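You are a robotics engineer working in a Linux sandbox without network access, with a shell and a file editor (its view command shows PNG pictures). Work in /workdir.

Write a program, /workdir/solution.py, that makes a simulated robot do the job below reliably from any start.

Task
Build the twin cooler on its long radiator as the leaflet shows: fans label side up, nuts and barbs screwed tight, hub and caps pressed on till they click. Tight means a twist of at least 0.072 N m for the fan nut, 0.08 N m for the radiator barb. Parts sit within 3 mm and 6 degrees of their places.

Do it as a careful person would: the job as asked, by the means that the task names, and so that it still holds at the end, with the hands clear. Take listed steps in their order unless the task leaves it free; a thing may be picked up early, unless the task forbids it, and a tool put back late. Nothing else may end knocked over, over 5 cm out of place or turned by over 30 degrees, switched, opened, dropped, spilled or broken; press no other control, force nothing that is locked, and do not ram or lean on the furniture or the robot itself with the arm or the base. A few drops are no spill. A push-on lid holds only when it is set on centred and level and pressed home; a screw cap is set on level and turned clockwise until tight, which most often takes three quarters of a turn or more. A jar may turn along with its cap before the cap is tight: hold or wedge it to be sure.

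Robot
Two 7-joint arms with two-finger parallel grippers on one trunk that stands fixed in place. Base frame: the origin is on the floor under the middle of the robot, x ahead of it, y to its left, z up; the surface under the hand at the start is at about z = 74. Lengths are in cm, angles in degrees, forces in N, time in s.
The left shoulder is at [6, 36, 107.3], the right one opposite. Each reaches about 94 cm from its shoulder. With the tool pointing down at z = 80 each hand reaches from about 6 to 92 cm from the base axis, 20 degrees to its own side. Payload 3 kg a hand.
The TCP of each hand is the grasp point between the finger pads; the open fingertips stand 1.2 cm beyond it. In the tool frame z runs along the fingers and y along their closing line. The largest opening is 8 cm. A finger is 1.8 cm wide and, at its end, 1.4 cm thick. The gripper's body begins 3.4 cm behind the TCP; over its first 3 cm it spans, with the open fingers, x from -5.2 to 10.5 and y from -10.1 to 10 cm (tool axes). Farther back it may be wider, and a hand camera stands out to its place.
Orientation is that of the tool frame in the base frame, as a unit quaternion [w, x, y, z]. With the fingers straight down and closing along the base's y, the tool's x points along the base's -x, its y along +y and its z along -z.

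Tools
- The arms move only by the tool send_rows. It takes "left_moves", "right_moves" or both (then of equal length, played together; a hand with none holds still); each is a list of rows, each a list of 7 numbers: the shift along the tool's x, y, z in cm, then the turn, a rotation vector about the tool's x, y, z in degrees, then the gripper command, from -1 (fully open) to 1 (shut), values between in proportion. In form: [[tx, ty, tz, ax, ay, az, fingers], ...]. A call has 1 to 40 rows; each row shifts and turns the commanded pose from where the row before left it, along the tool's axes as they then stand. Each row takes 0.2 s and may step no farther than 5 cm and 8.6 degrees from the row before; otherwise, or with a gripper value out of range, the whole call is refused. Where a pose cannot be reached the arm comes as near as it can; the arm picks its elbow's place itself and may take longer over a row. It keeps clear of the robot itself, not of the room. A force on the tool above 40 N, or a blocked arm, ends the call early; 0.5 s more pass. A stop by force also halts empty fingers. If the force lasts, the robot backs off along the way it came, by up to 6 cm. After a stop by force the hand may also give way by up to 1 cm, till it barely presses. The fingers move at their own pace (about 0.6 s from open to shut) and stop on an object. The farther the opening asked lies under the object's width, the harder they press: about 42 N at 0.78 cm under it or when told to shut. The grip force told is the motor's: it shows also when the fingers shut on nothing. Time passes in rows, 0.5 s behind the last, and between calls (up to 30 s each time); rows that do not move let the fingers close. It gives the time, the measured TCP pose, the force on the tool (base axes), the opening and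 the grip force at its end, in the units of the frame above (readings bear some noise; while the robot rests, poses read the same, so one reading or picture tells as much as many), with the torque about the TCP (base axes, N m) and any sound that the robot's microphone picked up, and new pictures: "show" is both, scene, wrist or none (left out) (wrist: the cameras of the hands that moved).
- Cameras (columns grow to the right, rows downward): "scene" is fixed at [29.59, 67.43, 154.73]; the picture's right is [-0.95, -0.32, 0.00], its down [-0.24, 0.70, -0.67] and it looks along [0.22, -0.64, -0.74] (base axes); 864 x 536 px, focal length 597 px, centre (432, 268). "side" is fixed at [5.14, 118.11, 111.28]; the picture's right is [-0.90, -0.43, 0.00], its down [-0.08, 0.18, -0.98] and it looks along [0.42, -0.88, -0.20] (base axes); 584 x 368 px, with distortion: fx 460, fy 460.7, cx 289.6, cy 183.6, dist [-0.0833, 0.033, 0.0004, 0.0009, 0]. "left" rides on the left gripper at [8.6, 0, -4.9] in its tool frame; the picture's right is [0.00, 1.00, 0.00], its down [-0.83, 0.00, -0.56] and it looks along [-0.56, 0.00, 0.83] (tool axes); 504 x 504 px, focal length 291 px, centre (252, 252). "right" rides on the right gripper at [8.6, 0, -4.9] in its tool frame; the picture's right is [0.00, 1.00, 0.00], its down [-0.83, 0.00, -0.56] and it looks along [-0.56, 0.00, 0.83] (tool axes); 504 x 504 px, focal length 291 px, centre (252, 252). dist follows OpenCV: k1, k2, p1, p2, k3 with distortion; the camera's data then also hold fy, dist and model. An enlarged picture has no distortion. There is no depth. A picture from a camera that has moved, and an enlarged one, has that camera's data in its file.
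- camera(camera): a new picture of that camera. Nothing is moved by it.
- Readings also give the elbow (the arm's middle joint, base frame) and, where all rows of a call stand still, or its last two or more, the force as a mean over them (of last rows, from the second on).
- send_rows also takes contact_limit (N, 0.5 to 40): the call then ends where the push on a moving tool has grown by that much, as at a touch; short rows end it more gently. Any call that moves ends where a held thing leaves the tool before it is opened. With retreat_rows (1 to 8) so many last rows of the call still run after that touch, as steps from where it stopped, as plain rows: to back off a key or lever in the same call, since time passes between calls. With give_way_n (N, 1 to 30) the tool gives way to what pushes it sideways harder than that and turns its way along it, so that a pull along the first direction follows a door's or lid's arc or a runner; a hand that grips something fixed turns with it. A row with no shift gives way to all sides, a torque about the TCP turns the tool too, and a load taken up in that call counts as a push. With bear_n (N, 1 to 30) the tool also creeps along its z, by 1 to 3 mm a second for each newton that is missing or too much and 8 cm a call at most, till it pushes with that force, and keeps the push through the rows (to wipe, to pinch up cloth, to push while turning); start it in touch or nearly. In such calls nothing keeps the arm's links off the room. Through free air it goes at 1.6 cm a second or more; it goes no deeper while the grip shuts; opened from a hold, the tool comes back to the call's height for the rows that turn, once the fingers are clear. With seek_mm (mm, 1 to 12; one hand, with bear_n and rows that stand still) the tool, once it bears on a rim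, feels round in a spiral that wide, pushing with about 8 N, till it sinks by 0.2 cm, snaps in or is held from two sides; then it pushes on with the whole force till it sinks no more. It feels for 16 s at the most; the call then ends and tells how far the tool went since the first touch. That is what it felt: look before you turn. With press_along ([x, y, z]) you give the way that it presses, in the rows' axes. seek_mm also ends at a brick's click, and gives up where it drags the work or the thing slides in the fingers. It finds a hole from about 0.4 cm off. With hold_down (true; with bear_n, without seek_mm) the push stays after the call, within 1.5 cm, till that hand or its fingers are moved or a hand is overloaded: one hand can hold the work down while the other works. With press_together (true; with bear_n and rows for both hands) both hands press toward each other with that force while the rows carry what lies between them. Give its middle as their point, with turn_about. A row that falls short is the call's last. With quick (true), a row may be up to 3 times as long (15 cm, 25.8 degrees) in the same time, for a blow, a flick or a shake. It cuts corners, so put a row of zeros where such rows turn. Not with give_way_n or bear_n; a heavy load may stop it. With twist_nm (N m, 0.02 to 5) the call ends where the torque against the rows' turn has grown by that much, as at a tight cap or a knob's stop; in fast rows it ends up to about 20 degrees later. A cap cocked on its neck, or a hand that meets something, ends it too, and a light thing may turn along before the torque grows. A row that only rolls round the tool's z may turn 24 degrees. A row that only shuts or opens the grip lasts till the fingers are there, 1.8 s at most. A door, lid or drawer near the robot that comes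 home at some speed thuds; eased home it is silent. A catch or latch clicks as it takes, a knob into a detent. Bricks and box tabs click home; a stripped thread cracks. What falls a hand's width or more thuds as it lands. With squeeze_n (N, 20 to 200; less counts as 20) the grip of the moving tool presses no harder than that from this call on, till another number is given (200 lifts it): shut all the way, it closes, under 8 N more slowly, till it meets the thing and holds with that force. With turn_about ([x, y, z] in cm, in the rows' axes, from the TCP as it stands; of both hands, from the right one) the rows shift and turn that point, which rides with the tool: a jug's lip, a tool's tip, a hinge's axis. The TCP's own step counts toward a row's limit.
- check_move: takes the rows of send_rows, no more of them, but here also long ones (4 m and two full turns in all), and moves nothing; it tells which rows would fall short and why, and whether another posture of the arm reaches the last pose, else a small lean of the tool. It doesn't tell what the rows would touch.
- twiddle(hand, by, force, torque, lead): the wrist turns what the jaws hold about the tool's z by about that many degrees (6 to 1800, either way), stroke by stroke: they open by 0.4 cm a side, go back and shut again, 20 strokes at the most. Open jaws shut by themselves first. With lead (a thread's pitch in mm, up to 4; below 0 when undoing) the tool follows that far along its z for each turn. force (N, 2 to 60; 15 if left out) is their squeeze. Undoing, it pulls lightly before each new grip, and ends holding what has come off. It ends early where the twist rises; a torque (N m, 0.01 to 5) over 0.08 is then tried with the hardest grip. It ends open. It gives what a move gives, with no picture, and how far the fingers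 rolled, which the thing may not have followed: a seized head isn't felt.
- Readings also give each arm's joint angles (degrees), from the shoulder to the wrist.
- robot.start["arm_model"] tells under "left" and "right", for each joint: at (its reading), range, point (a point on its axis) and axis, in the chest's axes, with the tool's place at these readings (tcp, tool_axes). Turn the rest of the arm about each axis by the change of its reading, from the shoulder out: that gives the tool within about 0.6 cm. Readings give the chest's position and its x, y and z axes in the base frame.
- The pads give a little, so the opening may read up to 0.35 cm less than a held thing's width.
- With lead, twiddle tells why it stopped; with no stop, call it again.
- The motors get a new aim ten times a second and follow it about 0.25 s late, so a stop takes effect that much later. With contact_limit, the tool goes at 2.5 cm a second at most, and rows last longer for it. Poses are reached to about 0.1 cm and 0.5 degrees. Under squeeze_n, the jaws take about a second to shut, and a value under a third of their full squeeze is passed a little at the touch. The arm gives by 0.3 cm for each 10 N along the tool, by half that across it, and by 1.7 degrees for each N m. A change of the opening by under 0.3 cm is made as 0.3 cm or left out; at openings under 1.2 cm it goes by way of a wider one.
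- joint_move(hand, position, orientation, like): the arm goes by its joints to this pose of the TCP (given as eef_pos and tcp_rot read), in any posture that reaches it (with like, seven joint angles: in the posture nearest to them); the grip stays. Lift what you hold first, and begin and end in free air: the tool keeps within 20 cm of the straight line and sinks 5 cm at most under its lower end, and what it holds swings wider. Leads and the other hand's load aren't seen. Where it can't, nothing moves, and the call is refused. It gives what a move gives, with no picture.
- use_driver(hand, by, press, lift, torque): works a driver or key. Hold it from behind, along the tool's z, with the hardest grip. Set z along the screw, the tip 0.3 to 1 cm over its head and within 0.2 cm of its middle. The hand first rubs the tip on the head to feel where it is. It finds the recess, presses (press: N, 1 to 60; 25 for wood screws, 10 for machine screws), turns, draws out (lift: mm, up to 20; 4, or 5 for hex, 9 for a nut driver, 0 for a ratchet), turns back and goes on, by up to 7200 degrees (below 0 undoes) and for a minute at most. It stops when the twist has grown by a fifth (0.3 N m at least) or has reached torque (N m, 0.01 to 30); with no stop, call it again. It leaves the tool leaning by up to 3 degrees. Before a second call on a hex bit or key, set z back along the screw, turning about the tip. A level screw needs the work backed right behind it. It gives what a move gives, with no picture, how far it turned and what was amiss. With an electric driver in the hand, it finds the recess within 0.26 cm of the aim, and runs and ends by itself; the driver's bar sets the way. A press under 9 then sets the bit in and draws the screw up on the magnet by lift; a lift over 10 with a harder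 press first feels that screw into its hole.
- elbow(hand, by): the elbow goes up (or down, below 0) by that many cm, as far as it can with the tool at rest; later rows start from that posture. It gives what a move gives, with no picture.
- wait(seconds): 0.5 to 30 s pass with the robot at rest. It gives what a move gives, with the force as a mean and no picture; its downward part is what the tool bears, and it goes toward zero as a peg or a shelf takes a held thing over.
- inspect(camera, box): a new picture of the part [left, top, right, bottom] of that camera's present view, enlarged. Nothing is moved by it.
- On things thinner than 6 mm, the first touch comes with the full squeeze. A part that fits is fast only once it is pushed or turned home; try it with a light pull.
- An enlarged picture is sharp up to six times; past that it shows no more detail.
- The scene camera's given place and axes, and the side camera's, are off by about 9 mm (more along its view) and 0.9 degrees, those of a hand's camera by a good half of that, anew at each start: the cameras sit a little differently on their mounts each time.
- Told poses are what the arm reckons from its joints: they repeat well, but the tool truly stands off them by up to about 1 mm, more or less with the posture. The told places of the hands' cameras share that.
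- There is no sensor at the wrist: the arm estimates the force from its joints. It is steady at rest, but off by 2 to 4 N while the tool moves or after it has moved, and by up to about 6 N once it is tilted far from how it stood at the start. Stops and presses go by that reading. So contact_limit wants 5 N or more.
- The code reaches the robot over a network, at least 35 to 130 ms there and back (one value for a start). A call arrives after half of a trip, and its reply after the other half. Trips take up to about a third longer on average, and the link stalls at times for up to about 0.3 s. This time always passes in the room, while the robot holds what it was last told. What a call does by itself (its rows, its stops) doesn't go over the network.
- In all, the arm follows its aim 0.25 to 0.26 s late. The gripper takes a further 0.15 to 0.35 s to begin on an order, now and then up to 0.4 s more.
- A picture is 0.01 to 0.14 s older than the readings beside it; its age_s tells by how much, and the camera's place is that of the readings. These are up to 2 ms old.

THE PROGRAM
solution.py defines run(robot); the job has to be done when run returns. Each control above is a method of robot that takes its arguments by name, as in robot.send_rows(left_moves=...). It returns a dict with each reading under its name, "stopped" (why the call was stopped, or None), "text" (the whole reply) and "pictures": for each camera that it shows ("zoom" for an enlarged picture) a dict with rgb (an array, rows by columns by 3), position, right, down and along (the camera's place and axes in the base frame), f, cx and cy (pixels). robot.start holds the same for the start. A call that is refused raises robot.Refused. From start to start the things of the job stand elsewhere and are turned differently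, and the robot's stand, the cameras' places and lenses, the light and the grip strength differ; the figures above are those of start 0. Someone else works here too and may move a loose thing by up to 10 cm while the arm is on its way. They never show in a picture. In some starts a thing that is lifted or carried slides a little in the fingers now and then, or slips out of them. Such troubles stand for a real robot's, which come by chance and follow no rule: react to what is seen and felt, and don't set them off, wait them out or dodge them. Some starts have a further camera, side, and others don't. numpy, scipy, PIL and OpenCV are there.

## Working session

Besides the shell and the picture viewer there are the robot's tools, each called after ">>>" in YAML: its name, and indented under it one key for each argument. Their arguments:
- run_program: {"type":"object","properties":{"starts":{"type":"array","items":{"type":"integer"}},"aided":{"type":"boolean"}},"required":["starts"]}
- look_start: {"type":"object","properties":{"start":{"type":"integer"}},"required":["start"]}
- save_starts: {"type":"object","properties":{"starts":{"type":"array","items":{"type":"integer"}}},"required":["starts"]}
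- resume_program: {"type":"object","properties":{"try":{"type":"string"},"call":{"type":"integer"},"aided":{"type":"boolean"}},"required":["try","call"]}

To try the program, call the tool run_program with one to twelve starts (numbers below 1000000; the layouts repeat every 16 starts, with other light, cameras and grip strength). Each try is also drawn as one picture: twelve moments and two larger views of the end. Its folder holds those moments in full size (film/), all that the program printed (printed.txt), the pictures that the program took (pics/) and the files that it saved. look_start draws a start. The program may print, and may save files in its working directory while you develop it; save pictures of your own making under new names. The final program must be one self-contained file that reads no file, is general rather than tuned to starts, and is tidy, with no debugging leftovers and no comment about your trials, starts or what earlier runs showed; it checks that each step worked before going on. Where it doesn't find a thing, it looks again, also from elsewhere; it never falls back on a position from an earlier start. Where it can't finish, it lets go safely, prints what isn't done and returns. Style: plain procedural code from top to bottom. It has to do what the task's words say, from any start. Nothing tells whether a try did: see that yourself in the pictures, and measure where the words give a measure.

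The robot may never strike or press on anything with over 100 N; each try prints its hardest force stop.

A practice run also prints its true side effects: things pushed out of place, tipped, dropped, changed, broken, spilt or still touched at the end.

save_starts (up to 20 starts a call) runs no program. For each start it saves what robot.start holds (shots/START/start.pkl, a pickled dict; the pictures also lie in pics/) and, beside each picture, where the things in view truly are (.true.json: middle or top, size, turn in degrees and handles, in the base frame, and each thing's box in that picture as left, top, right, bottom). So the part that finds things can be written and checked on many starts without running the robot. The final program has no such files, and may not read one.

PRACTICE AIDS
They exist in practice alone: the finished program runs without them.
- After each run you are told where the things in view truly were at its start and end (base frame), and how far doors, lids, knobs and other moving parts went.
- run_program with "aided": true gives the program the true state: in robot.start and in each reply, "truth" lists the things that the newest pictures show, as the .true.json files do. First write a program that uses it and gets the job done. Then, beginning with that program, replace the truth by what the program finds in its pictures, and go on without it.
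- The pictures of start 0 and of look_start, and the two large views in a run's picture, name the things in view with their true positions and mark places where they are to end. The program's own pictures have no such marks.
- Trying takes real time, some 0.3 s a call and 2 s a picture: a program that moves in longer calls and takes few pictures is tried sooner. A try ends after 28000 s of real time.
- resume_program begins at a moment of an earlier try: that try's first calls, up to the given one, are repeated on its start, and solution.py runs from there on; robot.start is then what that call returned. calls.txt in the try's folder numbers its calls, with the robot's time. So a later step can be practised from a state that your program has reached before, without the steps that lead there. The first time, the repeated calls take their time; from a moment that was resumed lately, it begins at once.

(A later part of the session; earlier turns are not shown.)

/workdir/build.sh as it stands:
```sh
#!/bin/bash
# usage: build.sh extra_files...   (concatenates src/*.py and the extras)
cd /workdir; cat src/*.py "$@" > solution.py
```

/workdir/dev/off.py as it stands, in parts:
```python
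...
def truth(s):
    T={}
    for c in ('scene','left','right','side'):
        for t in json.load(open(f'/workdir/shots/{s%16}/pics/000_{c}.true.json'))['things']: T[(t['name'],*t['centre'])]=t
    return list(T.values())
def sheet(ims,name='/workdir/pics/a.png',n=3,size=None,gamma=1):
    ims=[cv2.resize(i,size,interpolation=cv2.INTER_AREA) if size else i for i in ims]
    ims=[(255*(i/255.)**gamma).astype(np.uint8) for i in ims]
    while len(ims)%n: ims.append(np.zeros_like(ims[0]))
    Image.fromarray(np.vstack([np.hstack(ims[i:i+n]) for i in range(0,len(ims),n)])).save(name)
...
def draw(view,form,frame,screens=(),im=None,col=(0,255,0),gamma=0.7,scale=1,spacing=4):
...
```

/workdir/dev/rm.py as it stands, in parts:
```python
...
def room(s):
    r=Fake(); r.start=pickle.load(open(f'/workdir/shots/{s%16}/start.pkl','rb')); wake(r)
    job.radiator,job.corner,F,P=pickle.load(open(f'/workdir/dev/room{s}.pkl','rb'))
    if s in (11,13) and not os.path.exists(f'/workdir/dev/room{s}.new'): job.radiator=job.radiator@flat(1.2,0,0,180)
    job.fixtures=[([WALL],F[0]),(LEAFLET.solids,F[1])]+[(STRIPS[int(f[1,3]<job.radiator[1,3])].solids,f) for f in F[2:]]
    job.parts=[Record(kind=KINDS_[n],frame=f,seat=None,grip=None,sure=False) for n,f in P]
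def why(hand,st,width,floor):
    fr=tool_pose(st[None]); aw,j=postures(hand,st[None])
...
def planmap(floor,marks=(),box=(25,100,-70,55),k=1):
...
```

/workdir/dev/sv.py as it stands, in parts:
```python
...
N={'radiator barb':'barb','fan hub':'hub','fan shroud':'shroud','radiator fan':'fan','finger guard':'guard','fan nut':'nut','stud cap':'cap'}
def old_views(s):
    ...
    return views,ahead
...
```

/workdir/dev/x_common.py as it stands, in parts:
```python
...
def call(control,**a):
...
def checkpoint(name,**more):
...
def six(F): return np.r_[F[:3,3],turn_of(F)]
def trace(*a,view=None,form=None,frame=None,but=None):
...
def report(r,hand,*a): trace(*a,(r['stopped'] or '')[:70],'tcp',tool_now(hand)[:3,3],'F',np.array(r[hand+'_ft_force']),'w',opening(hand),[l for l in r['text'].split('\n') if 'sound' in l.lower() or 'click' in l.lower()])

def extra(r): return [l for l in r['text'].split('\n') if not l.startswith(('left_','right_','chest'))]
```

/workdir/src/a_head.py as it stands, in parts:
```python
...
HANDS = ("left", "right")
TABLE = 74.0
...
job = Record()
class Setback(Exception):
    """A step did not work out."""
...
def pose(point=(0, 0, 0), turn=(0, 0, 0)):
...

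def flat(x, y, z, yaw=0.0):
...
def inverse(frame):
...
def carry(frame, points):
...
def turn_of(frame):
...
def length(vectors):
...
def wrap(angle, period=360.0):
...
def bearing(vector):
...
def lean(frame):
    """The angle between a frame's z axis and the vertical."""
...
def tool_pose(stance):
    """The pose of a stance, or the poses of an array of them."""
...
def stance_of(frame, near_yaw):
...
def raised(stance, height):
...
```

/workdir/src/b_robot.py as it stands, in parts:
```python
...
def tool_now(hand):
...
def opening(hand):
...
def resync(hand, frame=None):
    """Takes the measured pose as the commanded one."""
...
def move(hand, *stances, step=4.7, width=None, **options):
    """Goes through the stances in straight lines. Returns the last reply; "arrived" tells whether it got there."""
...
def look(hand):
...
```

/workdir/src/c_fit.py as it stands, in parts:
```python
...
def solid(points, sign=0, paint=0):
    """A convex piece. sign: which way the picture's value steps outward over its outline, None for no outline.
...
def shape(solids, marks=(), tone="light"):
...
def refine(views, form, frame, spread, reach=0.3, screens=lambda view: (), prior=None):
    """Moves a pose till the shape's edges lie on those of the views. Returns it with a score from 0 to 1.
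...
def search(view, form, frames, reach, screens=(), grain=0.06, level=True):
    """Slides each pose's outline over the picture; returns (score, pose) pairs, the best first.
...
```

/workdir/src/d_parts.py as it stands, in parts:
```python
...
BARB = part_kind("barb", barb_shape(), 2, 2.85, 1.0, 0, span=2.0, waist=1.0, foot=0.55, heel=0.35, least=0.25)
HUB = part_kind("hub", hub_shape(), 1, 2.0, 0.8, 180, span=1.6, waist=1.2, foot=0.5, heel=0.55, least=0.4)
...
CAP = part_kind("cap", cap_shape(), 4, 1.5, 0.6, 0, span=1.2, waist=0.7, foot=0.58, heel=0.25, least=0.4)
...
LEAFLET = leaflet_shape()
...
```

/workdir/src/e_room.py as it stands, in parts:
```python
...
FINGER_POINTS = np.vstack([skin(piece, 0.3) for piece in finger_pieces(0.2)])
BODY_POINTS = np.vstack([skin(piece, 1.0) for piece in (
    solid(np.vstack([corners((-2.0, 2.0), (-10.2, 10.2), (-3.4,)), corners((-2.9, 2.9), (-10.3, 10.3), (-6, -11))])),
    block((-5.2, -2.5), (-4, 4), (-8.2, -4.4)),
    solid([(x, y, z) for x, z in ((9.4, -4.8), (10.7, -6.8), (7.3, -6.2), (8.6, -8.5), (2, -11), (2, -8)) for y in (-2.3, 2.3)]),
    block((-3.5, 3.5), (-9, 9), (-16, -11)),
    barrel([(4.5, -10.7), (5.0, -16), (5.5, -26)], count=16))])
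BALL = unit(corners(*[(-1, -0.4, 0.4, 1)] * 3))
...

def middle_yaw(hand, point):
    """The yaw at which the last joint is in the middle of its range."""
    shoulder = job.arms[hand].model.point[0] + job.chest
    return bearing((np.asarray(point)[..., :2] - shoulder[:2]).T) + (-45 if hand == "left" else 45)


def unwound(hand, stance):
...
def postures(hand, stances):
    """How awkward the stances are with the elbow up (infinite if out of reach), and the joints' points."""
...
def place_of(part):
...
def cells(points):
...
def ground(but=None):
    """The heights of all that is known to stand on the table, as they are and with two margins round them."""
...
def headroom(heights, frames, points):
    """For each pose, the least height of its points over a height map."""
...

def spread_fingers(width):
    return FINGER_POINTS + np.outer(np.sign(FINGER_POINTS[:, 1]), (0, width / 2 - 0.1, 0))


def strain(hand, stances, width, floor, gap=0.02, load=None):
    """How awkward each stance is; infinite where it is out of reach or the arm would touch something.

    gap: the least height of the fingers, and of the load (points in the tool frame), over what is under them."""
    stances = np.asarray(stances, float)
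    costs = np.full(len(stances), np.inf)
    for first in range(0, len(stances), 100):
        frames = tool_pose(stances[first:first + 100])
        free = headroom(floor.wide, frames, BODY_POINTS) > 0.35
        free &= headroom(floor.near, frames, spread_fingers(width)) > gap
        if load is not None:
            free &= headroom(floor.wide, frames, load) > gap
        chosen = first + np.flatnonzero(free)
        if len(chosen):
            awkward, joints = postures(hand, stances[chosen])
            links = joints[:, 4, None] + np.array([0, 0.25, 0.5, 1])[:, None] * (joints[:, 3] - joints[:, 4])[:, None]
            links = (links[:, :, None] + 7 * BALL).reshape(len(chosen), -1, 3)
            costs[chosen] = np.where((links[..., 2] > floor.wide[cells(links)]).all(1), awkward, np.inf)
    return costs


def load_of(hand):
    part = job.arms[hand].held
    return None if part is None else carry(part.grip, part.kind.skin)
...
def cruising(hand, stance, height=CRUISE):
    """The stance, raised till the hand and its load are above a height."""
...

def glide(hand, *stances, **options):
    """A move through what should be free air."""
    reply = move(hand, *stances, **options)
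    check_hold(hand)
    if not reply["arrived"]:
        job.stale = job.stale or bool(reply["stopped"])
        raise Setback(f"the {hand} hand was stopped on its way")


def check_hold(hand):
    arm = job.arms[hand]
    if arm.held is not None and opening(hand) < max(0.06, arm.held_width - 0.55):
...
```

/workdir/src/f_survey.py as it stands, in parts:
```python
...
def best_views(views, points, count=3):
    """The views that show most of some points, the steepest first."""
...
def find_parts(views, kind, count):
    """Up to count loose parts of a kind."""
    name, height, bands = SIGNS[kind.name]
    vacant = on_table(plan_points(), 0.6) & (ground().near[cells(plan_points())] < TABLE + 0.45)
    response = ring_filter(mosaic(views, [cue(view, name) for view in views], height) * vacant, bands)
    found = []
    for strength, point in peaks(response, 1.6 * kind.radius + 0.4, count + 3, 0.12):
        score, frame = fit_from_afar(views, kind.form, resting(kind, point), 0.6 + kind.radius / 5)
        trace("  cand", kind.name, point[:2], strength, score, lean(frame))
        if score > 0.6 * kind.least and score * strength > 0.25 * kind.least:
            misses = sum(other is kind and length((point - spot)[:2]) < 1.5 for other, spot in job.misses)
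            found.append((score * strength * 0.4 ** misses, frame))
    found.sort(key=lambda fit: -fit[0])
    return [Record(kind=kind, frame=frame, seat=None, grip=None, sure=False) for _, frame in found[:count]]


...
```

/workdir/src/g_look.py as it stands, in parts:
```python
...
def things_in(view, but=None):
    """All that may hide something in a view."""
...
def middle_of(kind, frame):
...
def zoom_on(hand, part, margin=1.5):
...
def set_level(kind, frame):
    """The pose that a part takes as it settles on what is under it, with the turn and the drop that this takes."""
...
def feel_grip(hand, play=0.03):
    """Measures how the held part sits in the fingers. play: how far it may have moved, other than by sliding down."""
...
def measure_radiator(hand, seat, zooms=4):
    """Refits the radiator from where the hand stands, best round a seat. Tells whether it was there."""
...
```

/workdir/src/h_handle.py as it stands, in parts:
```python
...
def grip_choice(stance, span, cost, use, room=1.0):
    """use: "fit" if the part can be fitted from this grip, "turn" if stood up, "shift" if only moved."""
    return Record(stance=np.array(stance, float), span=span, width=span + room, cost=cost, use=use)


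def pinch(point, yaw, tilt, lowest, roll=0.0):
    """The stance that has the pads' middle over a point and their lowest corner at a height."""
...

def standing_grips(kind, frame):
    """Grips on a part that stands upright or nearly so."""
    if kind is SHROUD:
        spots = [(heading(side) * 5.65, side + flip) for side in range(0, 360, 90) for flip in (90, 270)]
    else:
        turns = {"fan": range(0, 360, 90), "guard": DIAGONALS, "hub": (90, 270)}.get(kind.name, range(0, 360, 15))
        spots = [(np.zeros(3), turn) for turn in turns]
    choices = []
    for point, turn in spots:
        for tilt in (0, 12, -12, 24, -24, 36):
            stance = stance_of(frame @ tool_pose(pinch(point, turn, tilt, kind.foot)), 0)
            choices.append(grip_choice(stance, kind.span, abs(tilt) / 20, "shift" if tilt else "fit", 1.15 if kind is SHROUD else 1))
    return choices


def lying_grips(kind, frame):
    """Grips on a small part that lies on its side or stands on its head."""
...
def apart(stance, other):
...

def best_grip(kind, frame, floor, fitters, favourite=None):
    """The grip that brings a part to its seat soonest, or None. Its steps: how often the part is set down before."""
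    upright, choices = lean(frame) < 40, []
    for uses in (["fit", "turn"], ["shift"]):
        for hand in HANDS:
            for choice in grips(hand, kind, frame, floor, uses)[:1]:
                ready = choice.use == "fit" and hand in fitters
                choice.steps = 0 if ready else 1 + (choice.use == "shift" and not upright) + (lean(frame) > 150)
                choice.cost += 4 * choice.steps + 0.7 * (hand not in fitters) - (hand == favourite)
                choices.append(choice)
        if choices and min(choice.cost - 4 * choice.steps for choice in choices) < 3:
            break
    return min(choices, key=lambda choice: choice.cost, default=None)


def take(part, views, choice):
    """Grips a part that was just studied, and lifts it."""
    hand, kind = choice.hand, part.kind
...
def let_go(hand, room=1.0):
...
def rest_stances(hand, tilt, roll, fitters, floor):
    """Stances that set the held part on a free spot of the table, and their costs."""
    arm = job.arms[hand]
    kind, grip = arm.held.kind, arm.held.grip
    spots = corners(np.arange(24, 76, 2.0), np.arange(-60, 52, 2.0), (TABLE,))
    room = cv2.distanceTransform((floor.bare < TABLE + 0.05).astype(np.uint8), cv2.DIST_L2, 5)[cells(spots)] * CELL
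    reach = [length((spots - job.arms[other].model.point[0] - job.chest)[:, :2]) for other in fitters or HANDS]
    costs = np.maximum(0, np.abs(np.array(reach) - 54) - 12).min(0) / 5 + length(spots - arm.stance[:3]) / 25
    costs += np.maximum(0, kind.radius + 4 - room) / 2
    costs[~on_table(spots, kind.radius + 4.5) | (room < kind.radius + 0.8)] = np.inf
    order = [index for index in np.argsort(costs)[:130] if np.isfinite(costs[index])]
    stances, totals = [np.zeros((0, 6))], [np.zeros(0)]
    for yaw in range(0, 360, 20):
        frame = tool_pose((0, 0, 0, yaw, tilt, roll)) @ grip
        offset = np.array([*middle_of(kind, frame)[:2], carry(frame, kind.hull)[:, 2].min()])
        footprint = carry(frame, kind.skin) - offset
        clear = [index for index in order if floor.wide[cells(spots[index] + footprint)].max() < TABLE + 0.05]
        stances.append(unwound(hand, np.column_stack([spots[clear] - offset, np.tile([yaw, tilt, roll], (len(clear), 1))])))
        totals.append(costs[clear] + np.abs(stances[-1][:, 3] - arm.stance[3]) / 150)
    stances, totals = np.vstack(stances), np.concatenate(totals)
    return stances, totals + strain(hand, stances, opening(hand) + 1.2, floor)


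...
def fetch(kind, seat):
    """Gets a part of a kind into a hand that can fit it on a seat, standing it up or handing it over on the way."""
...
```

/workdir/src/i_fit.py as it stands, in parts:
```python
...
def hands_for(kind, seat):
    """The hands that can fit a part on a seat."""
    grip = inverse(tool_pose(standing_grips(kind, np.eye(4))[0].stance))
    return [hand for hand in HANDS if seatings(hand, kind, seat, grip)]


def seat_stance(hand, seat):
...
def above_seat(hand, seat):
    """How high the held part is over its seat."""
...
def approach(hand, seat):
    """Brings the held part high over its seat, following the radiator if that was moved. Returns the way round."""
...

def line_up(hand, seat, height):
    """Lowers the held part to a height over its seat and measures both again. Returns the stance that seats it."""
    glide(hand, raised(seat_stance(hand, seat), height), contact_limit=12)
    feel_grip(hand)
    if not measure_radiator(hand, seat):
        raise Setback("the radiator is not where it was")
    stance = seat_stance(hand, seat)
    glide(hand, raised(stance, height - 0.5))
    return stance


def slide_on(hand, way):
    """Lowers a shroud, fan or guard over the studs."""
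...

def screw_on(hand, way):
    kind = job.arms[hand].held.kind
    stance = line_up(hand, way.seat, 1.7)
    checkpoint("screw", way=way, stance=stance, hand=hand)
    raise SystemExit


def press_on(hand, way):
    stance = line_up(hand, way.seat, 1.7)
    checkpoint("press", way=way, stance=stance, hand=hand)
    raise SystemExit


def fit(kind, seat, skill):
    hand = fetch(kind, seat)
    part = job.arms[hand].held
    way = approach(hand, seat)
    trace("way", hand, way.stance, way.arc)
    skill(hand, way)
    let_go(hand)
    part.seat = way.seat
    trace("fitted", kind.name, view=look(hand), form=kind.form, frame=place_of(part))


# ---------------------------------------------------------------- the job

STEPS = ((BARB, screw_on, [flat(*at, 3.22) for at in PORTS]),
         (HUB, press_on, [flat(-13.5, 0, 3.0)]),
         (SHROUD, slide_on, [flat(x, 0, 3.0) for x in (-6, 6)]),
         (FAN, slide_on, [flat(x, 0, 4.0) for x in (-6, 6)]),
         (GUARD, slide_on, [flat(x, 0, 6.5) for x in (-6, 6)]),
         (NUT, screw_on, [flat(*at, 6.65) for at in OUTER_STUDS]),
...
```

View /workdir/pics/a.png

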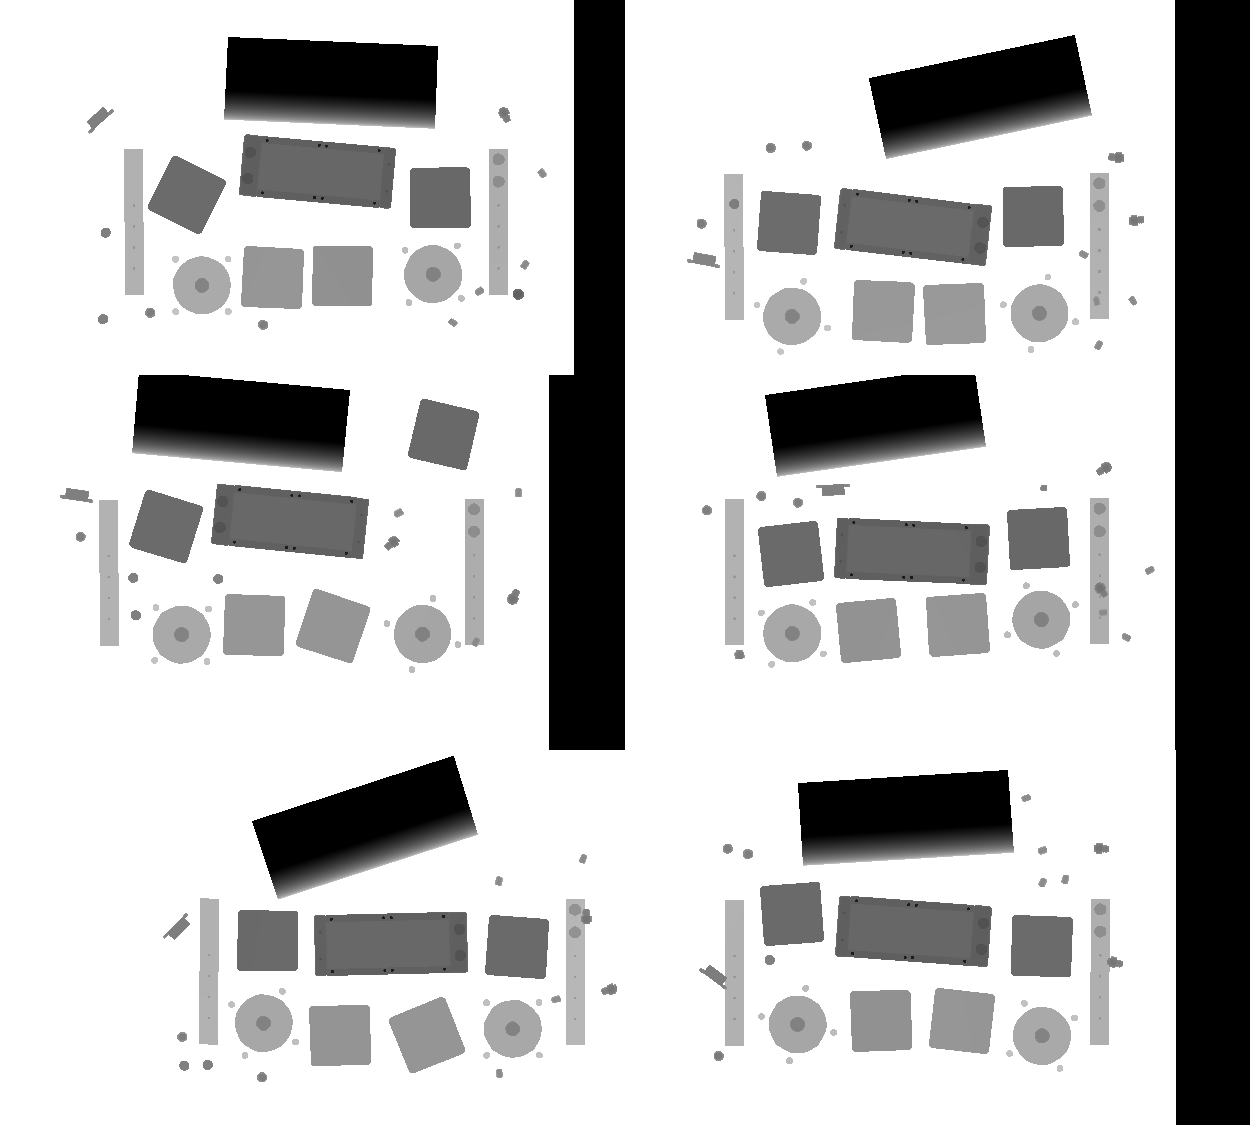

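```bash
cd /workdir && python3 - <<'EOF'
import re
def sub(f,a,b,n=1):
    s=open(f).read(); assert s.count(a)>=1,(f,a); open(f,'w').write(s.replace(a,b) if n==0 else s.replace(a,b,n))
sub('src/f_survey.py',"return [Record(kind=kind, frame=frame, seat=None, grip=None, sure=False) for _, frame in found[:count]]",
 "return [Record(kind=kind, frame=set_level(kind, frame)[0], seat=None, grip=None, sure=False) for _, frame in found[:count]]")
sub('src/h_handle.py',"""            stance = stance_of(frame @ tool_pose(pinch(point, turn, tilt, kind.foot)), 0)
""","""            stance = off_table(stance_of(frame @ tool_pose(pinch(point, turn, tilt, kind.foot)), 0), kind.span + 1.2)
""")
sub('src/h_handle.py','''def standing_grips(kind, frame):''','''def off_table(stance, width):
    """The stance, raised if the fingers would graze the table."""
    return raised(stance, max(0, TABLE + 0.1 - carry(tool_pose(stance), spread_fingers(width))[:, 2].min()))


def standing_grips(kind, frame):''')
sub('src/i_fit.py',"grip = inverse(tool_pose(standing_grips(kind, np.eye(4))[0].stance))","grip = inverse(tool_pose(standing_grips(kind, flat(0, 0, TABLE))[0].stance)) @ flat(0, 0, TABLE)")
sub('src/h_handle.py',"""        frame = tool_pose((0, 0, 0, yaw, tilt, roll)) @ grip
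        offset = np.array([*middle_of(kind, frame)[:2], carry(frame, kind.hull)[:, 2].min()])
""","""        tool = tool_pose((0, 0, 0, yaw, tilt, roll))
        frame, tips = tool @ grip, carry(tool, spread_fingers(width))[:, 2].min()
        offset = np.array([*middle_of(kind, frame)[:2], min(carry(frame, kind.hull)[:, 2].min(), tips - 0.05)])
""")
sub('src/h_handle.py',"    kind, grip = arm.held.kind, arm.held.grip\n","    kind, grip, width = arm.held.kind, arm.held.grip, opening(hand) + 1.2\n")
sub('src/h_handle.py',"return stances, totals + strain(hand, stances, opening(hand) + 1.2, floor)","return stances, totals + strain(hand, stances, width, floor)")
EOF
cat > /tmp/t.py <<'EOF'
exec(open('/workdir/dev/rm.py').read())
ims=[]
for s in [int(a) for a in sys.argv[1:]]:
    room(s); print('start',s,end=''); t0=time.time()
    for p in job.parts: p.frame=set_level(p.kind,p.frame)[0]
    for kind,skill,seats in STEPS:
        out=[]
        for seat in seats:
            fitters=hands_for(kind,seat); loose=[p for p in job.parts if p.kind is kind and p.seat is None]
            if not loose: continue
            ch=[best_grip(kind,p.frame,ground(p),fitters) for p in loose]
            i=np.argmin([(c.cost if c else 99)+length((p.frame-job.radiator@seat)[:3,3])/25 for p,c in zip(loose,ch)]); c=ch[i]
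            out.append(''.join(h[0] for h in fitters)+':'+(f'{c.hand[0]}{c.use[0]}{c.steps}/{c.cost-4*c.steps:.1f}' if c else 'NONE'+str(loose[i].frame[:2,3].round())))
            if not c:
                p=loose[i]; m=middle_of(kind,p.frame); ims.append(planmap(ground(),[m],(m[0]-15,m[0]+15,m[1]-15,m[1]+15),2)[:296,:296])
            loose[i].seat=seat
        print(' ',kind.name,*out,end=';')
    print(round(time.time()-t0))
if ims: sheet(ims,n=4)
EOF
python3 /tmp/t.py 0 1 2 3 7 9 11 12 13
```

```text
start 0  barb lr:rt1/1.3 lr:rt2/1.0;  hub r:lt1/2.3;  shroud lr:lf0/0.0 lr:rf0/0.1;  fan lr:rf0/0.1 lr:lf0/0.0;  guard lr:rf0/0.0 lr:lf0/0.9;  nut r:rf0/0.2 lr:lf0/0.5 lr:rt2/0.3 lr:lt2/0.3;  cap lr:lt1/1.2 lr:ls2/0.8 lr:rs2/1.9 lr:rs2/5.0;5
start 1  barb r:rs2/0.9 r:rs2/2.4;  hub lr:lt1/1.5;  shroud lr:lf0/0.0 lr:lf0/0.0;  fan lr:lf0/0.0 r:rf0/0.0;  guard lr:rf0/0.0 r:rf0/0.6;  nut lr:lf0/0.0 lr:rf0/0.2 r:rt2/0.6 r:lt2/1.3;  cap lr:lt1/1.0 r:rs2/0.2 lr:rs2/1.5 r:rs2/2.3;6
start 2  barb lr:rt1/1.5 lr:NONE[ 55. -49.];  hub lr:lt1/2.2;  shroud lr:rf0/0.2 lr:lf0/0.0;  fan lr:rf0/0.0 lr:rf0/0.0;  guard lr:rf0/0.0 lr:lf0/0.1;  nut lr:lf0/0.0 lr:lf0/0.0 lr:lf0/1.5 lr:rt2/0.8;  cap lr:lt1/0.8 lr:rt1/2.1 lr:rt1/1.3 lr:rs2/1.4;5
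start 3  barb lr:rs2/0.3 lr:rs2/0.6;  hub lr:lt1/2.1;  shroud lr:rf0/0.1 lr:lf0/0.0;  fan lr:rf0/0.1 lr:rf0/0.2;  guard lr:rf0/0.0 lr:lf0/0.0;  nut lr:lf0/0.2 lr:lt2/0.6 lr:lt2/0.5 lr:lt2/0.3;  cap lr:rt1/0.6 lr:rt1/0.7 lr:rt1/1.7 lr:rs2/2.1;6
start 7  barb r:rs2/1.3 r:rs2/1.6;  hub lr:ls2/2.9;  shroud lr:lf0/0.0 r:rf0/0.4;  fan lr:rf0/0.0 r:rs1/3.0;  guard lr:rf0/0.0 r:rf0/0.6;  nut lr:rf0/0.0 lr:lt2/0.3 r:lt2/1.7 r:lt2/1.3;  cap lr:rs2/0.2 r:rs2/1.1 lr:rs2/1.7 r:NONE[ 77. -31.];7
start 9  barb l:lt1/1.6 lr:rs2/2.4;  hub r:ls2/0.9;  shroud lr:lf0/0.0 lr:rf0/0.0;  fan lr:lf0/0.0 lr:rs1/1.4;  guard lr:rf0/0.0 lr:lf0/0.7;  nut r:rf0/0.0 lr:lf0/0.2 l:lf0/0.5 lr:lt2/0.3;  cap r:rt1/0.4 lr:rs2/0.2 r:rs2/2.2;6
start 11  barb lr:rt1/1.0 r:rt1/2.3;  hub lr:ls2/0.2;  shroud lr:rf0/0.0 lr:lf0/0.0;  fan lr:lf0/0.0 lr:rf0/0.0;  guard lr:rf0/0.0 lr:rf0/0.5;  nut lr:rt1/1.0 lr:lt2/1.0 lr:lt2/0.5 r:lt2/1.5;  cap lr:rf0/0.0 lr:rs2/1.4 lr:rt1/1.1 lr:rs2/4.2;6
start 12  barb r:rt1/1.9 r:rs2/2.5;  hub lr:rt1/1.2;  shroud lr:lf0/0.0 r:rf0/1.3;  fan lr:rf0/0.0 r:rf0/0.1;  guard lr:rf0/0.1 r:rf0/1.2;  nut lr:rf0/0.0 lr:rf0/0.0 r:rt2/0.3 r:rt2/0.5;  cap lr:rt1/1.3 r:rt1/1.7 lr:rs2/0.5 r:rs2/1.6;7
start 13  barb lr:rs2/0.2 lr:rs2/1.3;  hub lr:lt1/1.2;  shroud lr:rf0/0.0 lr:lf0/0.0;  fan lr:lf0/0.0 lr:rf0/0.1;  guard lr:rf0/0.0 lr:lf0/0.0;  nut lr:lf0/0.2 lr:lt2/0.6 lr:lt2/0.4 lr:lt2/0.7;  cap lr:rt1/1.5 lr:rs2/0.2 lr:rs2/1.0 lr:NONE[ 91. -26.];8
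```

View /workdir/pics/a.png

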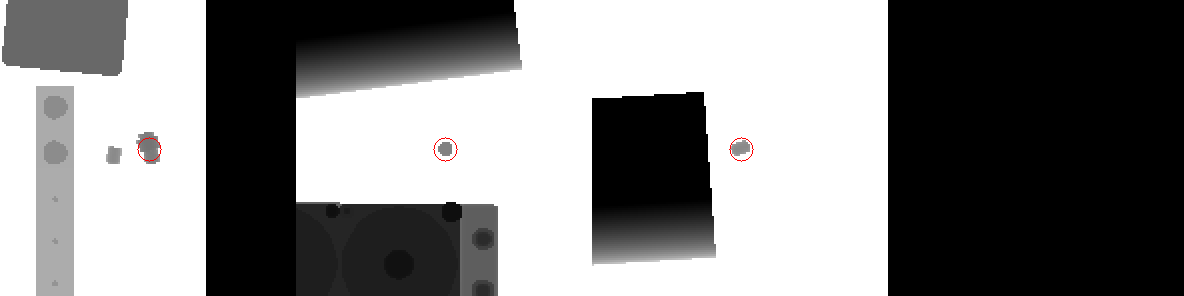

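```bash
cd /workdir && cat > /tmp/t2.py <<'EOF'
exec(open('/workdir/dev/rm.py').read())
room(2); print(six(job.corner))
for p in job.parts: p.frame=set_level(p.kind,p.frame)[0]
p=[p for p in job.parts if p.kind is BARB and p.frame[1,3]<-45][0]; fl=ground(p); print(p.frame)
for c in lying_grips(BARB,p.frame):
    if c.span==2.85 and c.cost<2.1 and c.stance[2]<75.6: print('   ',c.stance.round(1),why('right',unwound('right',c.stance),c.width,fl),strain('right',[unwound('right',c.stance)],c.width,fl))
for s in range(16):
    T=truth(s); print(s,*[f"{N.get(t['name'],t['name'][:4])}({t['centre'][0]:.0f},{t['centre'][1]:.0f},{t['centre'][2]-74:.1f})" for t in sorted(T,key=lambda t:t['name']) if N.get(t['name']) not in ('shroud','guard') and (t['centre'][0]>70 or t['name'].startswith('long'))])
EOF
python3 /tmp/t2.py
```

```text
[ 23.086 -52.991  74.      0.      0.      0.   ]
[[  0.      0.245  -0.969  55.466]
 [ -0.     -0.969  -0.245 -49.109]
 [ -1.      0.     -0.     75.   ]
 [  0.      0.      0.      1.   ]]
    [ 54.1 -49.5  75.3 -75.8   0.    0. ] B-84.3 F0.10 A0.4 [inf]
    [ 54.1 -49.5  75.5 -75.8   0.    0. ] B-84.1 F0.28 A0.4 [inf]
    [ 54.1 -49.6  75.5 -75.8  15.    0. ] B-85.8 F0.09 A0.2 [inf]
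    [ 54.1 -49.4  75.5 -75.8 -15.    0. ] B1.7 F0.09 A1.9 [inf]
    [ 54.1 -49.7  75.5 -75.8  30.    0. ] B-87.3 F0.09 A0.3 [inf]
    [ 54.  -49.3  75.5 -75.8 -30.    0. ] B-0.2 F0.09 Ainf [inf]
    [ 54.1 -49.5  75.3 104.2   0.    0. ] B-84.0 F0.10 A0.4 [inf]
    [ 54.1 -49.5  75.5 104.2   0.    0. ] B-83.9 F0.28 A0.4 [inf]
    [ 54.1 -49.4  75.5 104.2  15.    0. ] B-81.5 F0.09 A0.9 [inf]
    [ 54.1 -49.6  75.5 104.2 -15.    0. ] B-86.3 F0.09 A0.2 [inf]
    [ 54.  -49.3  75.5 104.2  30.    0. ] B-79.7 F0.09 A0.7 [inf]
    [ 54.1 -49.7  75.5 104.2 -30.    0. ] B-89.0 F0.09 A0.3 [inf]
0 hub(76,35,0.8) long(66,-9,3.7) barb(77,-46,1.0)
1 hub(88,19,0.8) nut(75,14,0.8) long(65,-14,3.7)
2 long(50,-4,3.7)
3 nut(71,18,0.8) nut(70,26,0.8) long(54,-3,3.7)
4 nut(76,29,0.8) nut(76,8,0.8) long(65,-8,3.7) barb(88,-42,1.0) barb(82,-41,1.0) fan(72,-34,1.2) cap(75,-18,0.6)
5 hub(77,14,0.8) nut(76,6,0.8) long(58,-14,3.7) barb(81,-45,1.0)
6 long(52,-4,3.7)
7 hub(89,16,0.8) nut(77,24,0.8) nut(77,13,0.8) long(66,-21,3.7) fan(89,-56,1.2) cap(77,-31,0.6)
8 nut(71,14,0.8) long(54,-18,3.7)
9 hub(76,39,0.8) long(71,-3,3.7) fan(88,-34,1.2) cap(76,-49,0.6) cap(82,-22,0.6)
10 long(57,-3,3.7) barb(71,-31,1.0) barb(73,-41,1.0)
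11 hub(77,13,0.8) nut(74,20,0.8) nut(73,38,0.8) nut(76,28,0.8) long(65,-2,3.7) barb(81,-41,1.0)
12 long(61,-23,3.7) cap(78,-62,0.6)
13 nut(80,34,0.8) nut(79,30,0.8) long(64,-3,3.7) barb(80,-40,1.0) cap(80,-28,0.6) cap(90,-25,0.6)
14 hub(81,19,0.8) nut(73,25,0.8) nut(74,15,0.8) long(63,-12,3.7) cap(74,-48,0.6)
15 long(54,-4,3.7) barb(73,-40,1.0)
```

```bash
cd /workdir && cat > dev/ed.py <<'EOF'
def sub(f,a,b,n=1):
    f='/workdir/'+f if '/' in f else __import__('glob').glob(f'/workdir/src/{f}_*.py')[0]
    s=open(f).read(); assert s.count(a)>=1,(f,a); assert n==0 or s.count(a)==1,('many',f,a); open(f,'w').write(s.replace(a,b))
def redef(f,name,new):
    import re
    f=__import__('glob').glob(f'/workdir/src/{f}_*.py')[0]; s=open(f).read()
    m=re.search(r'^def '+name+r'\(.*?(?=^\S|\Z)',s,re.S|re.M); m=re.search(r'^def '+name+r'\([^\n]*\n(?:[ \t][^\n]*\n|\n)*',s,re.M); assert m,name
    open(f,'w').write(s[:m.start()]+(new.strip('\n')+'\n\n\n' if new.strip() else '')+s[m.end():])
EOF
python3 - <<'EOF'
exec(open('/workdir/dev/ed.py').read())
redef('e','spread_fingers','''
def spread_fingers(width):
    """The fingers' points at an opening, or at each of some openings."""
    return FINGER_POINTS + np.sign(FINGER_POINTS) * [0, 1, 0] * (np.asarray(width)[..., None, None] / 2 - 0.1)
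''')
redef('e','strain','''
def strain(hand, stances, width, floor, gap=0.02, load=None):
    """How awkward each stance is; infinite where it is out of reach or the arm would touch something.

    gap: the least height of the fingers, and of the load (points in the tool frame), over what is under them."""
    stances = np.asarray(stances, float).reshape(-1, 6)
    frames, widths = tool_pose(stances), np.broadcast_to(width, len(stances))
    tests = [lambda some: headroom(floor.wide, frames[some], BODY_POINTS[::16]) > 0.35,
             lambda some: headroom(floor.near, frames[some], spread_fingers(widths[some])) > gap,
             lambda some: headroom(floor.wide, frames[some], BODY_POINTS) > 0.35]
    if load is not None:
        tests.append(lambda some: headroom(floor.wide, frames[some], load) > gap)
    chosen = np.flatnonzero(length(stances[:, :3] - shoulder(hand)) < 100)
    for test in tests:
        chosen = np.concatenate([some[test(some)] for some in np.array_split(chosen, len(chosen) // 100 + 1)])
    costs = np.full(len(stances), np.inf)
    if len(chosen):
        awkward, joints = postures(hand, stances[chosen])
        links = joints[:, 4, None] + np.array([0, 0.25, 0.5, 1])[:, None] * (joints[:, 3] - joints[:, 4])[:, None]
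        links = (links[:, :, None] + 7 * BALL).reshape(len(chosen), -1, 3)
        costs[chosen] = np.where((links[..., 2] > floor.wide[cells(links)]).all(1), awkward, np.inf)
    return costs
''')
redef('e','middle_yaw','''
def shoulder(hand):
    return job.arms[hand].model.point[0] + job.chest


def middle_yaw(hand, point):
    """The yaw at which the last joint is in the middle of its range."""
    return bearing((np.asarray(point)[..., :2] - shoulder(hand)[:2]).T) + (-45 if hand == "left" else 45)
''')
sub('h',"length((spots - job.arms[other].model.point[0] - job.chest)[:, :2])","length((spots - shoulder(other))[:, :2])")
redef('h','grips','''
def awkward_grips(kind, frame):
    """Leaning, skew and off-centre grips that get a small part out of a tight spot."""
    dice, count = np.random.default_rng(0), 9000
    stances = dice.uniform((0, 0, 0, 0, -45, -14), (0, 0, 0, 360, 62, 14), (count, 6))
    spots = dice.uniform((-0.5, -3, 0.3), (0.5, 3, 1.0), (count, 3))
    stances[::2, 5], spots[1::2, 1] = 0, 0
    turns = tool_pose(stances)[:, :3, :3]
    stances[:, :3] = middle_of(kind, frame) - (turns @ spots[..., None])[..., 0]
    spans = np.ptp(turns[:, :, 1] @ carry(frame, kind.hull).T, axis=1)
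    rooms = 0.9 + 2 * np.abs(spots[:, 1])
    skews = np.abs(wrap(stances[:, 3] - bearing(frame[:3, 1 if kind is HUB else 2]), 90)) * (kind is HUB or 40 < lean(frame) < 150)
    costs = 2 + np.abs(stances[:, 4:] / (45, 10)).sum(1) + np.abs(spots * (1.5, 0.6, 1.5)).sum(1) + skews / (10 if kind is HUB else 25)
    return [grip_choice(stance, span, cost, "pry", room) for stance, span, cost, room in zip(stances, spans, costs, rooms)
            if span + room <= 8]


def grips(hand, choices, floor):
    """Those of some grips that are in reach and clear, the best first."""
    stances = unwound(hand, np.reshape([choice.stance for choice in choices], (-1, 6)))
    widths = np.array([choice.width for choice in choices])
    costs = strain(hand, stances, widths, floor)
    good = np.flatnonzero(np.isfinite(costs))
    costs[good] += 0.3 * strain(hand, [cruising(hand, stance) for stance in stances[good]], widths[good], floor)
    found = []
    for index in np.flatnonzero(np.isfinite(costs)):
        snags = sum(hand == other and apart(stances[index], spot) < 0.6 for other, spot in job.snags)
        found.append(Record(**{**vars(choices[index]), "hand": hand, "stance": stances[index],
                               "cost": choices[index].cost + costs[index] + 3 * snags}))
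    return sorted(found, key=lambda choice: choice.cost)
''')
redef('h','best_grip','''
def best_grip(kind, frame, floor, fitters, favourite=None):
    """The grip that brings a part to its seat soonest, or None. Its steps: how often the part is set down before."""
    upright, small, found = lean(frame) < 40, kind.period != 90, []
    choices = standing_grips(kind, frame) if upright else lying_grips(kind, frame) if small else []
    for uses in (["fit", "turn"], ["shift"], ["pry"]):
        choices = awkward_grips(kind, frame) if small and "pry" in uses else choices
        for hand in HANDS:
            for choice in grips(hand, [choice for choice in choices if choice.use in uses], floor)[:1]:
                ready = choice.use == "fit" and hand in fitters
                choice.steps = 0 if ready else 1 + (choice.use != "turn" and not upright) + (lean(frame) > 150)
                choice.cost += 4 * choice.steps + 0.7 * (hand not in fitters) - (hand == favourite)
                found.append(choice)
        if found and min(choice.cost - 4 * choice.steps for choice in found) < 3.5:
            break
    return min(found, key=lambda choice: choice.cost, default=None)
''')
sub('h','''"turn" if stood up, "shift" if only moved."""''','''"turn" if stood up, "shift" or "pry" if only moved."""''')
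EOF
sed -i "s/if not c:/if c and c.use=='pry': print('\\\\n    PRY',kind.name,loose[i].frame[:2,3],c.stance,round(c.span,2),round(c.width,2))\n            if not c:/" /tmp/t.py; python3 /tmp/t.py 0 2 7 9 11 13
```

```text
start 0  barb lr:rt1/1.3 lr:rt2/1.0;  hub r:lt1/2.3;  shroud lr:lf0/0.0 lr:rf0/0.1;  fan lr:rf0/0.1 lr:lf0/0.0;  guard lr:rf0/0.0 lr:lf0/0.9;  nut r:rf0/0.2 lr:lf0/0.5 lr:rt2/0.3 lr:lt2/0.3;  cap lr:lt1/1.2 lr:ls2/0.8 lr:rs2/1.9 lr:rs2/5.0;6
start 2
    PRY barb [ 55.466 -49.109] [ 54.088 -49.29   75.883 -81.712 -11.019  -1.758] 2.96 3.86
  barb lr:rt1/1.5 lr:rp2/5.3;  hub lr:lt1/2.2;  shroud lr:rf0/0.2 lr:lf0/0.0;  fan lr:rf0/0.0 lr:rf0/0.0;  guard lr:rf0/0.0 lr:lf0/0.1;  nut lr:lf0/0.0 lr:lf0/0.0 lr:lf0/1.5 lr:rt2/0.8;  cap lr:lt1/0.8 lr:rt1/2.1 lr:rt1/1.3 lr:rs2/1.4;4
start 7  barb r:rs2/1.3 r:rs2/1.6;  hub lr:ls2/2.9;  shroud lr:lf0/0.0 r:rf0/0.4;  fan lr:rf0/0.0 r:rs1/3.0;  guard lr:rf0/0.0 r:rf0/0.6;  nut lr:rf0/0.0 lr:lt2/0.3 r:lt2/1.7 r:lt2/1.3;
    PRY cap [ 77.24  -31.094] [ 77.314 -30.962  75.628 -30.797   5.59    0.   ] 1.19 2.39
  cap lr:rs2/0.2 r:rs2/1.1 lr:rs2/1.7 r:rp3/3.7;5
start 9  barb l:lt1/1.6 lr:rs2/2.4;  hub r:ls2/0.9;  shroud lr:lf0/0.0 lr:rf0/0.0;  fan lr:lf0/0.0 lr:rs1/1.4;  guard lr:rf0/0.0 lr:lf0/0.7;  nut r:rf0/0.0 lr:lf0/0.2 l:lf0/0.5 lr:lt2/0.3;  cap r:rt1/0.4 lr:rs2/0.2 r:rs2/2.2;4
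start 11  barb lr:rt1/1.0 r:rt1/2.3;  hub lr:ls2/0.2;  shroud lr:rf0/0.0 lr:lf0/0.0;  fan lr:lf0/0.0 lr:rf0/0.0;  guard lr:rf0/0.0 lr:rf0/0.5;  nut lr:rt1/1.0 lr:lt2/1.0 lr:lt2/0.5 r:lt2/1.5;  cap lr:rf0/0.0 lr:rs2/1.4 lr:rt1/1.1 lr:rs2/4.2;5
start 13  barb lr:rs2/0.2 lr:rs2/1.3;  hub lr:lt1/1.2;  shroud lr:rf0/0.0 lr:lf0/0.0;  fan lr:lf0/0.0 lr:rf0/0.1;  guard lr:rf0/0.0 lr:lf0/0.0;  nut lr:lf0/0.2 lr:lt2/0.6 lr:lt2/0.4 lr:lt2/0.7;  cap lr:rt1/1.5 lr:rs2/0.2 lr:rs2/1.0 lr:NONE[ 91. -26.];5
```

```bash
cd /workdir && python3 - <<'EOF'
exec(open('/workdir/dev/rm.py').read())
room(13); print([six(f) for _,f in job.fixtures]); print([ (p.frame[:3,3],p.frame[:3,2]) for p in job.parts if p.kind is CAP], shoulder('right'), job.chest)
F=job.fixtures[1][1]
views,ahead=old_views(13)
P=np.array([[90,-25,74.6]])
ims=[]
for v in best_views(views,P,2)+[x for x in ahead if x.hand=='right'][:1]:
    im=draw(v,LEAFLET,F); im=draw(v,shape([solid(LEAFLET.solids[0].points,sign=0)]),F,im=im,col=(255,0,255),spacing=8); ims.append(cv2.resize(im,(420,420)))
sheet(ims)
print([t for t in truth(13) if t['centre'][0]>85])
EOF
```

```text
[array([ 33.189, -53.126,  74.   ,   0.   ,   0.   ,   0.   ]), array([77.931, -1.756, 73.825, -0.017, -0.144,  3.545]), array([ 55.532, -40.117,  73.915,  -0.001,   0.012,  -0.126]), array([55.395, 32.99 , 73.884, -0.041,  0.026,  0.089])]
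[(array([ 72.719, -28.367,  74.597]), array([ 0.919, -0.393,  0.   ])), (array([ 80.043, -29.272,  74.596]), array([-0.332,  0.943,  0.   ])), (array([ 73.344, -33.006,  74.595]), array([ 0.975, -0.224,  0.   ])), (array([ 90.521, -26.039,  74.594]), array([-0.333,  0.943,  0.   ]))] [  6.   -36.01 107.31] [ -0.    -0.01 107.31]
[{'name': 'stud cap', 'centre': [90.2, -25.1, 74.6], 'size': [1.2, 1.2, 1.5], 'yaw': 108.0, 'tilt': 90, 'foot_top_z': [74.0, 75.2]}]
```

View /workdir/pics/a.png

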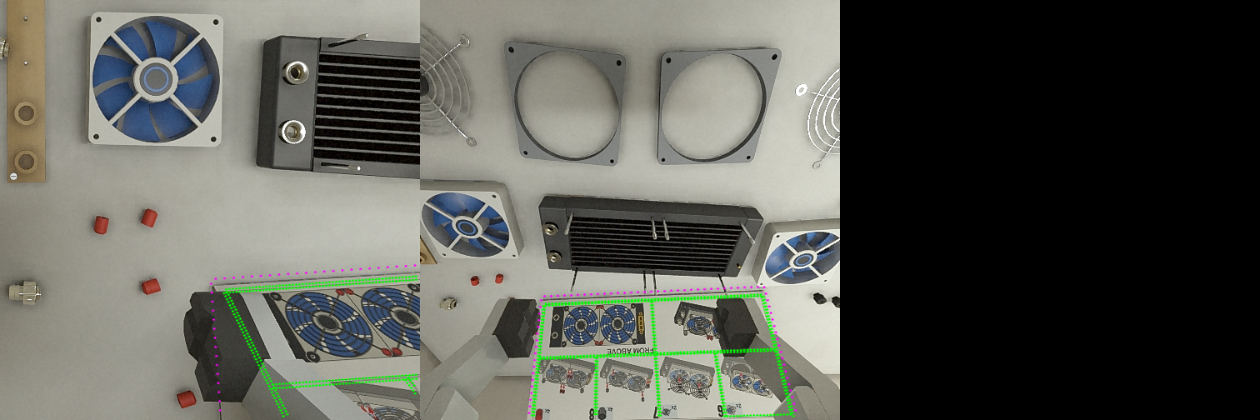

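View /workdir/shots/13/pics/000_scene.png

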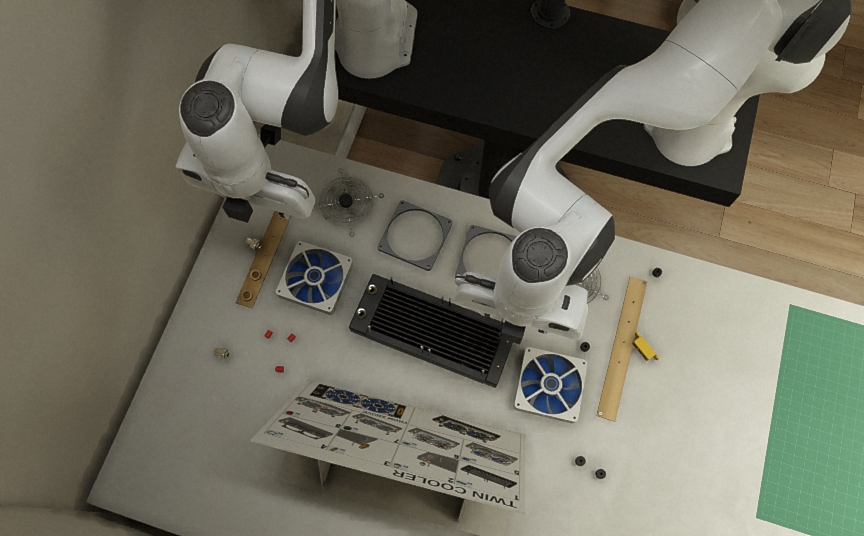

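```bash
cd /workdir && python3 - <<'EOF'
exec(open('/workdir/dev/ed.py').read())
redef('e','glide','''
def glide(hand, *stances, **options):
    """A move through what should be free air. What it misses its aim by is allowed for in the next one."""
    reply, arm = move(hand, *stances, **options), job.arms[hand]
    check_hold(hand)
    if not reply["arrived"]:
        job.stale = job.stale or bool(reply["stopped"])
        raise Setback(f"the {hand} hand was stopped on its way")
    miss = inverse(arm.command) @ tool_now(hand)
    arm.command = arm.command @ pose(0.4 * miss[:3, 3], 0.4 * turn_of(miss))
''')
redef('i','line_up','''
def line_up(hand, seat, height):
    """Lowers the held part to a height over its seat and measures both again. Returns the stance that seats it."""
    glide(hand, raised(seat_stance(hand, seat), height), contact_limit=12)
    feel_grip(hand)
    if not measure_radiator(hand, seat):
        raise Setback("the radiator is not where it was")
    stance = seat_stance(hand, seat)
    glide(hand, raised(stance, height - 0.5))
    trace("lined", stance_of(tool_now(hand), stance[3]) - raised(stance, height - 0.5))
    return stance
''')
redef('i','screw_on','''
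def screw_on(hand, way):
    """Sets a barb in its port or a nut on its stud and turns it till it is tight."""
    arm = job.arms[hand]
    kind = arm.held.kind
    stance = line_up(hand, way.seat, 1.8)
    checkpoint("screw", way=way, stance=stance, hand=hand)
    reply = move(hand, raised(stance, -0.4), contact_limit=6)
    report(reply, hand, "set on", above_seat(hand, way.seat), tool_now(hand)[:2, 3] - stance[:2])
    check_hold(hand)
    stroke, turned = int(np.clip(way.arc - 10, 30, 180)), 0
    while turned < 3000:
        reply = call("twiddle", hand=hand, by=stroke, force=15, torque=0.13, lead=1.3)
        resync(hand)
        arm.fingers, turned = 1 - opening(hand) / 4, turned + reply["fingers rolled"]
        trace("twiddle", turned, reply["stopped"], reply["strokes"], above_seat(hand, way.seat), arm.stance[:2] - stance[:2], reply[hand + "_ft_force"])
        if reply["stopped"] and reply["fingers rolled"] < 10:
            return
        move(hand, np.r_[arm.stance[:3], stance[3:]])
    raise Setback(f"the {kind.name} did not get tight")
''')
redef('i','press_on','''
def press_on(hand, way):
    """Presses the hub on its pins or a cap on its stud till it clicks."""
    stance = line_up(hand, way.seat, 1.8)
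    checkpoint("press", way=way, stance=stance, hand=hand)
    reply = move(hand, raised(stance, -0.4), contact_limit=6)
    report(reply, hand, "set on", above_seat(hand, way.seat), tool_now(hand)[:2, 3] - stance[:2], extra(reply))
    reply = move(hand, raised(stance, -1.0), contact_limit=30, step=0.2)
    report(reply, hand, "pressed", above_seat(hand, way.seat), tool_now(hand)[:2, 3] - stance[:2], extra(reply))
    feel_grip(hand)
    trace("after", above_seat(hand, way.seat))
''')
redef('i','fit','''
def fit(kind, seat, skill):
    hand = fetch(kind, seat)
    part = job.arms[hand].held
    way = approach(hand, seat)
    trace("way", hand, way.stance, way.arc)
    skill(hand, way)
    let_go(hand)
    part.seat = way.seat
    measure_radiator(hand, seat, 2)
    view = look(hand) if kind.period == 90 else zoom_on(hand, part)
    frame, score = refine([view], kind.form, place_of(part), [0.05, 0.05, 0.3, 2, 2, 1], 0.25, lambda view: things_in(view, part))
    trace("fitted", kind.name, score, six(inverse(place_of(part)) @ frame), view=view, form=kind.form, frame=frame)
''')
EOF
cat > dev/e1.py <<'EOF'
START=int(os.getcwd().split('start')[-1]) if 'start' in os.getcwd() else 0
print(os.getcwd())
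STEPS=[(k,sk,seats[:1]) for k,sk,seats in STEPS[1:]]
EOF
./build.sh dev/x_common.py dev/e1.py
```

```text
(no output)
```

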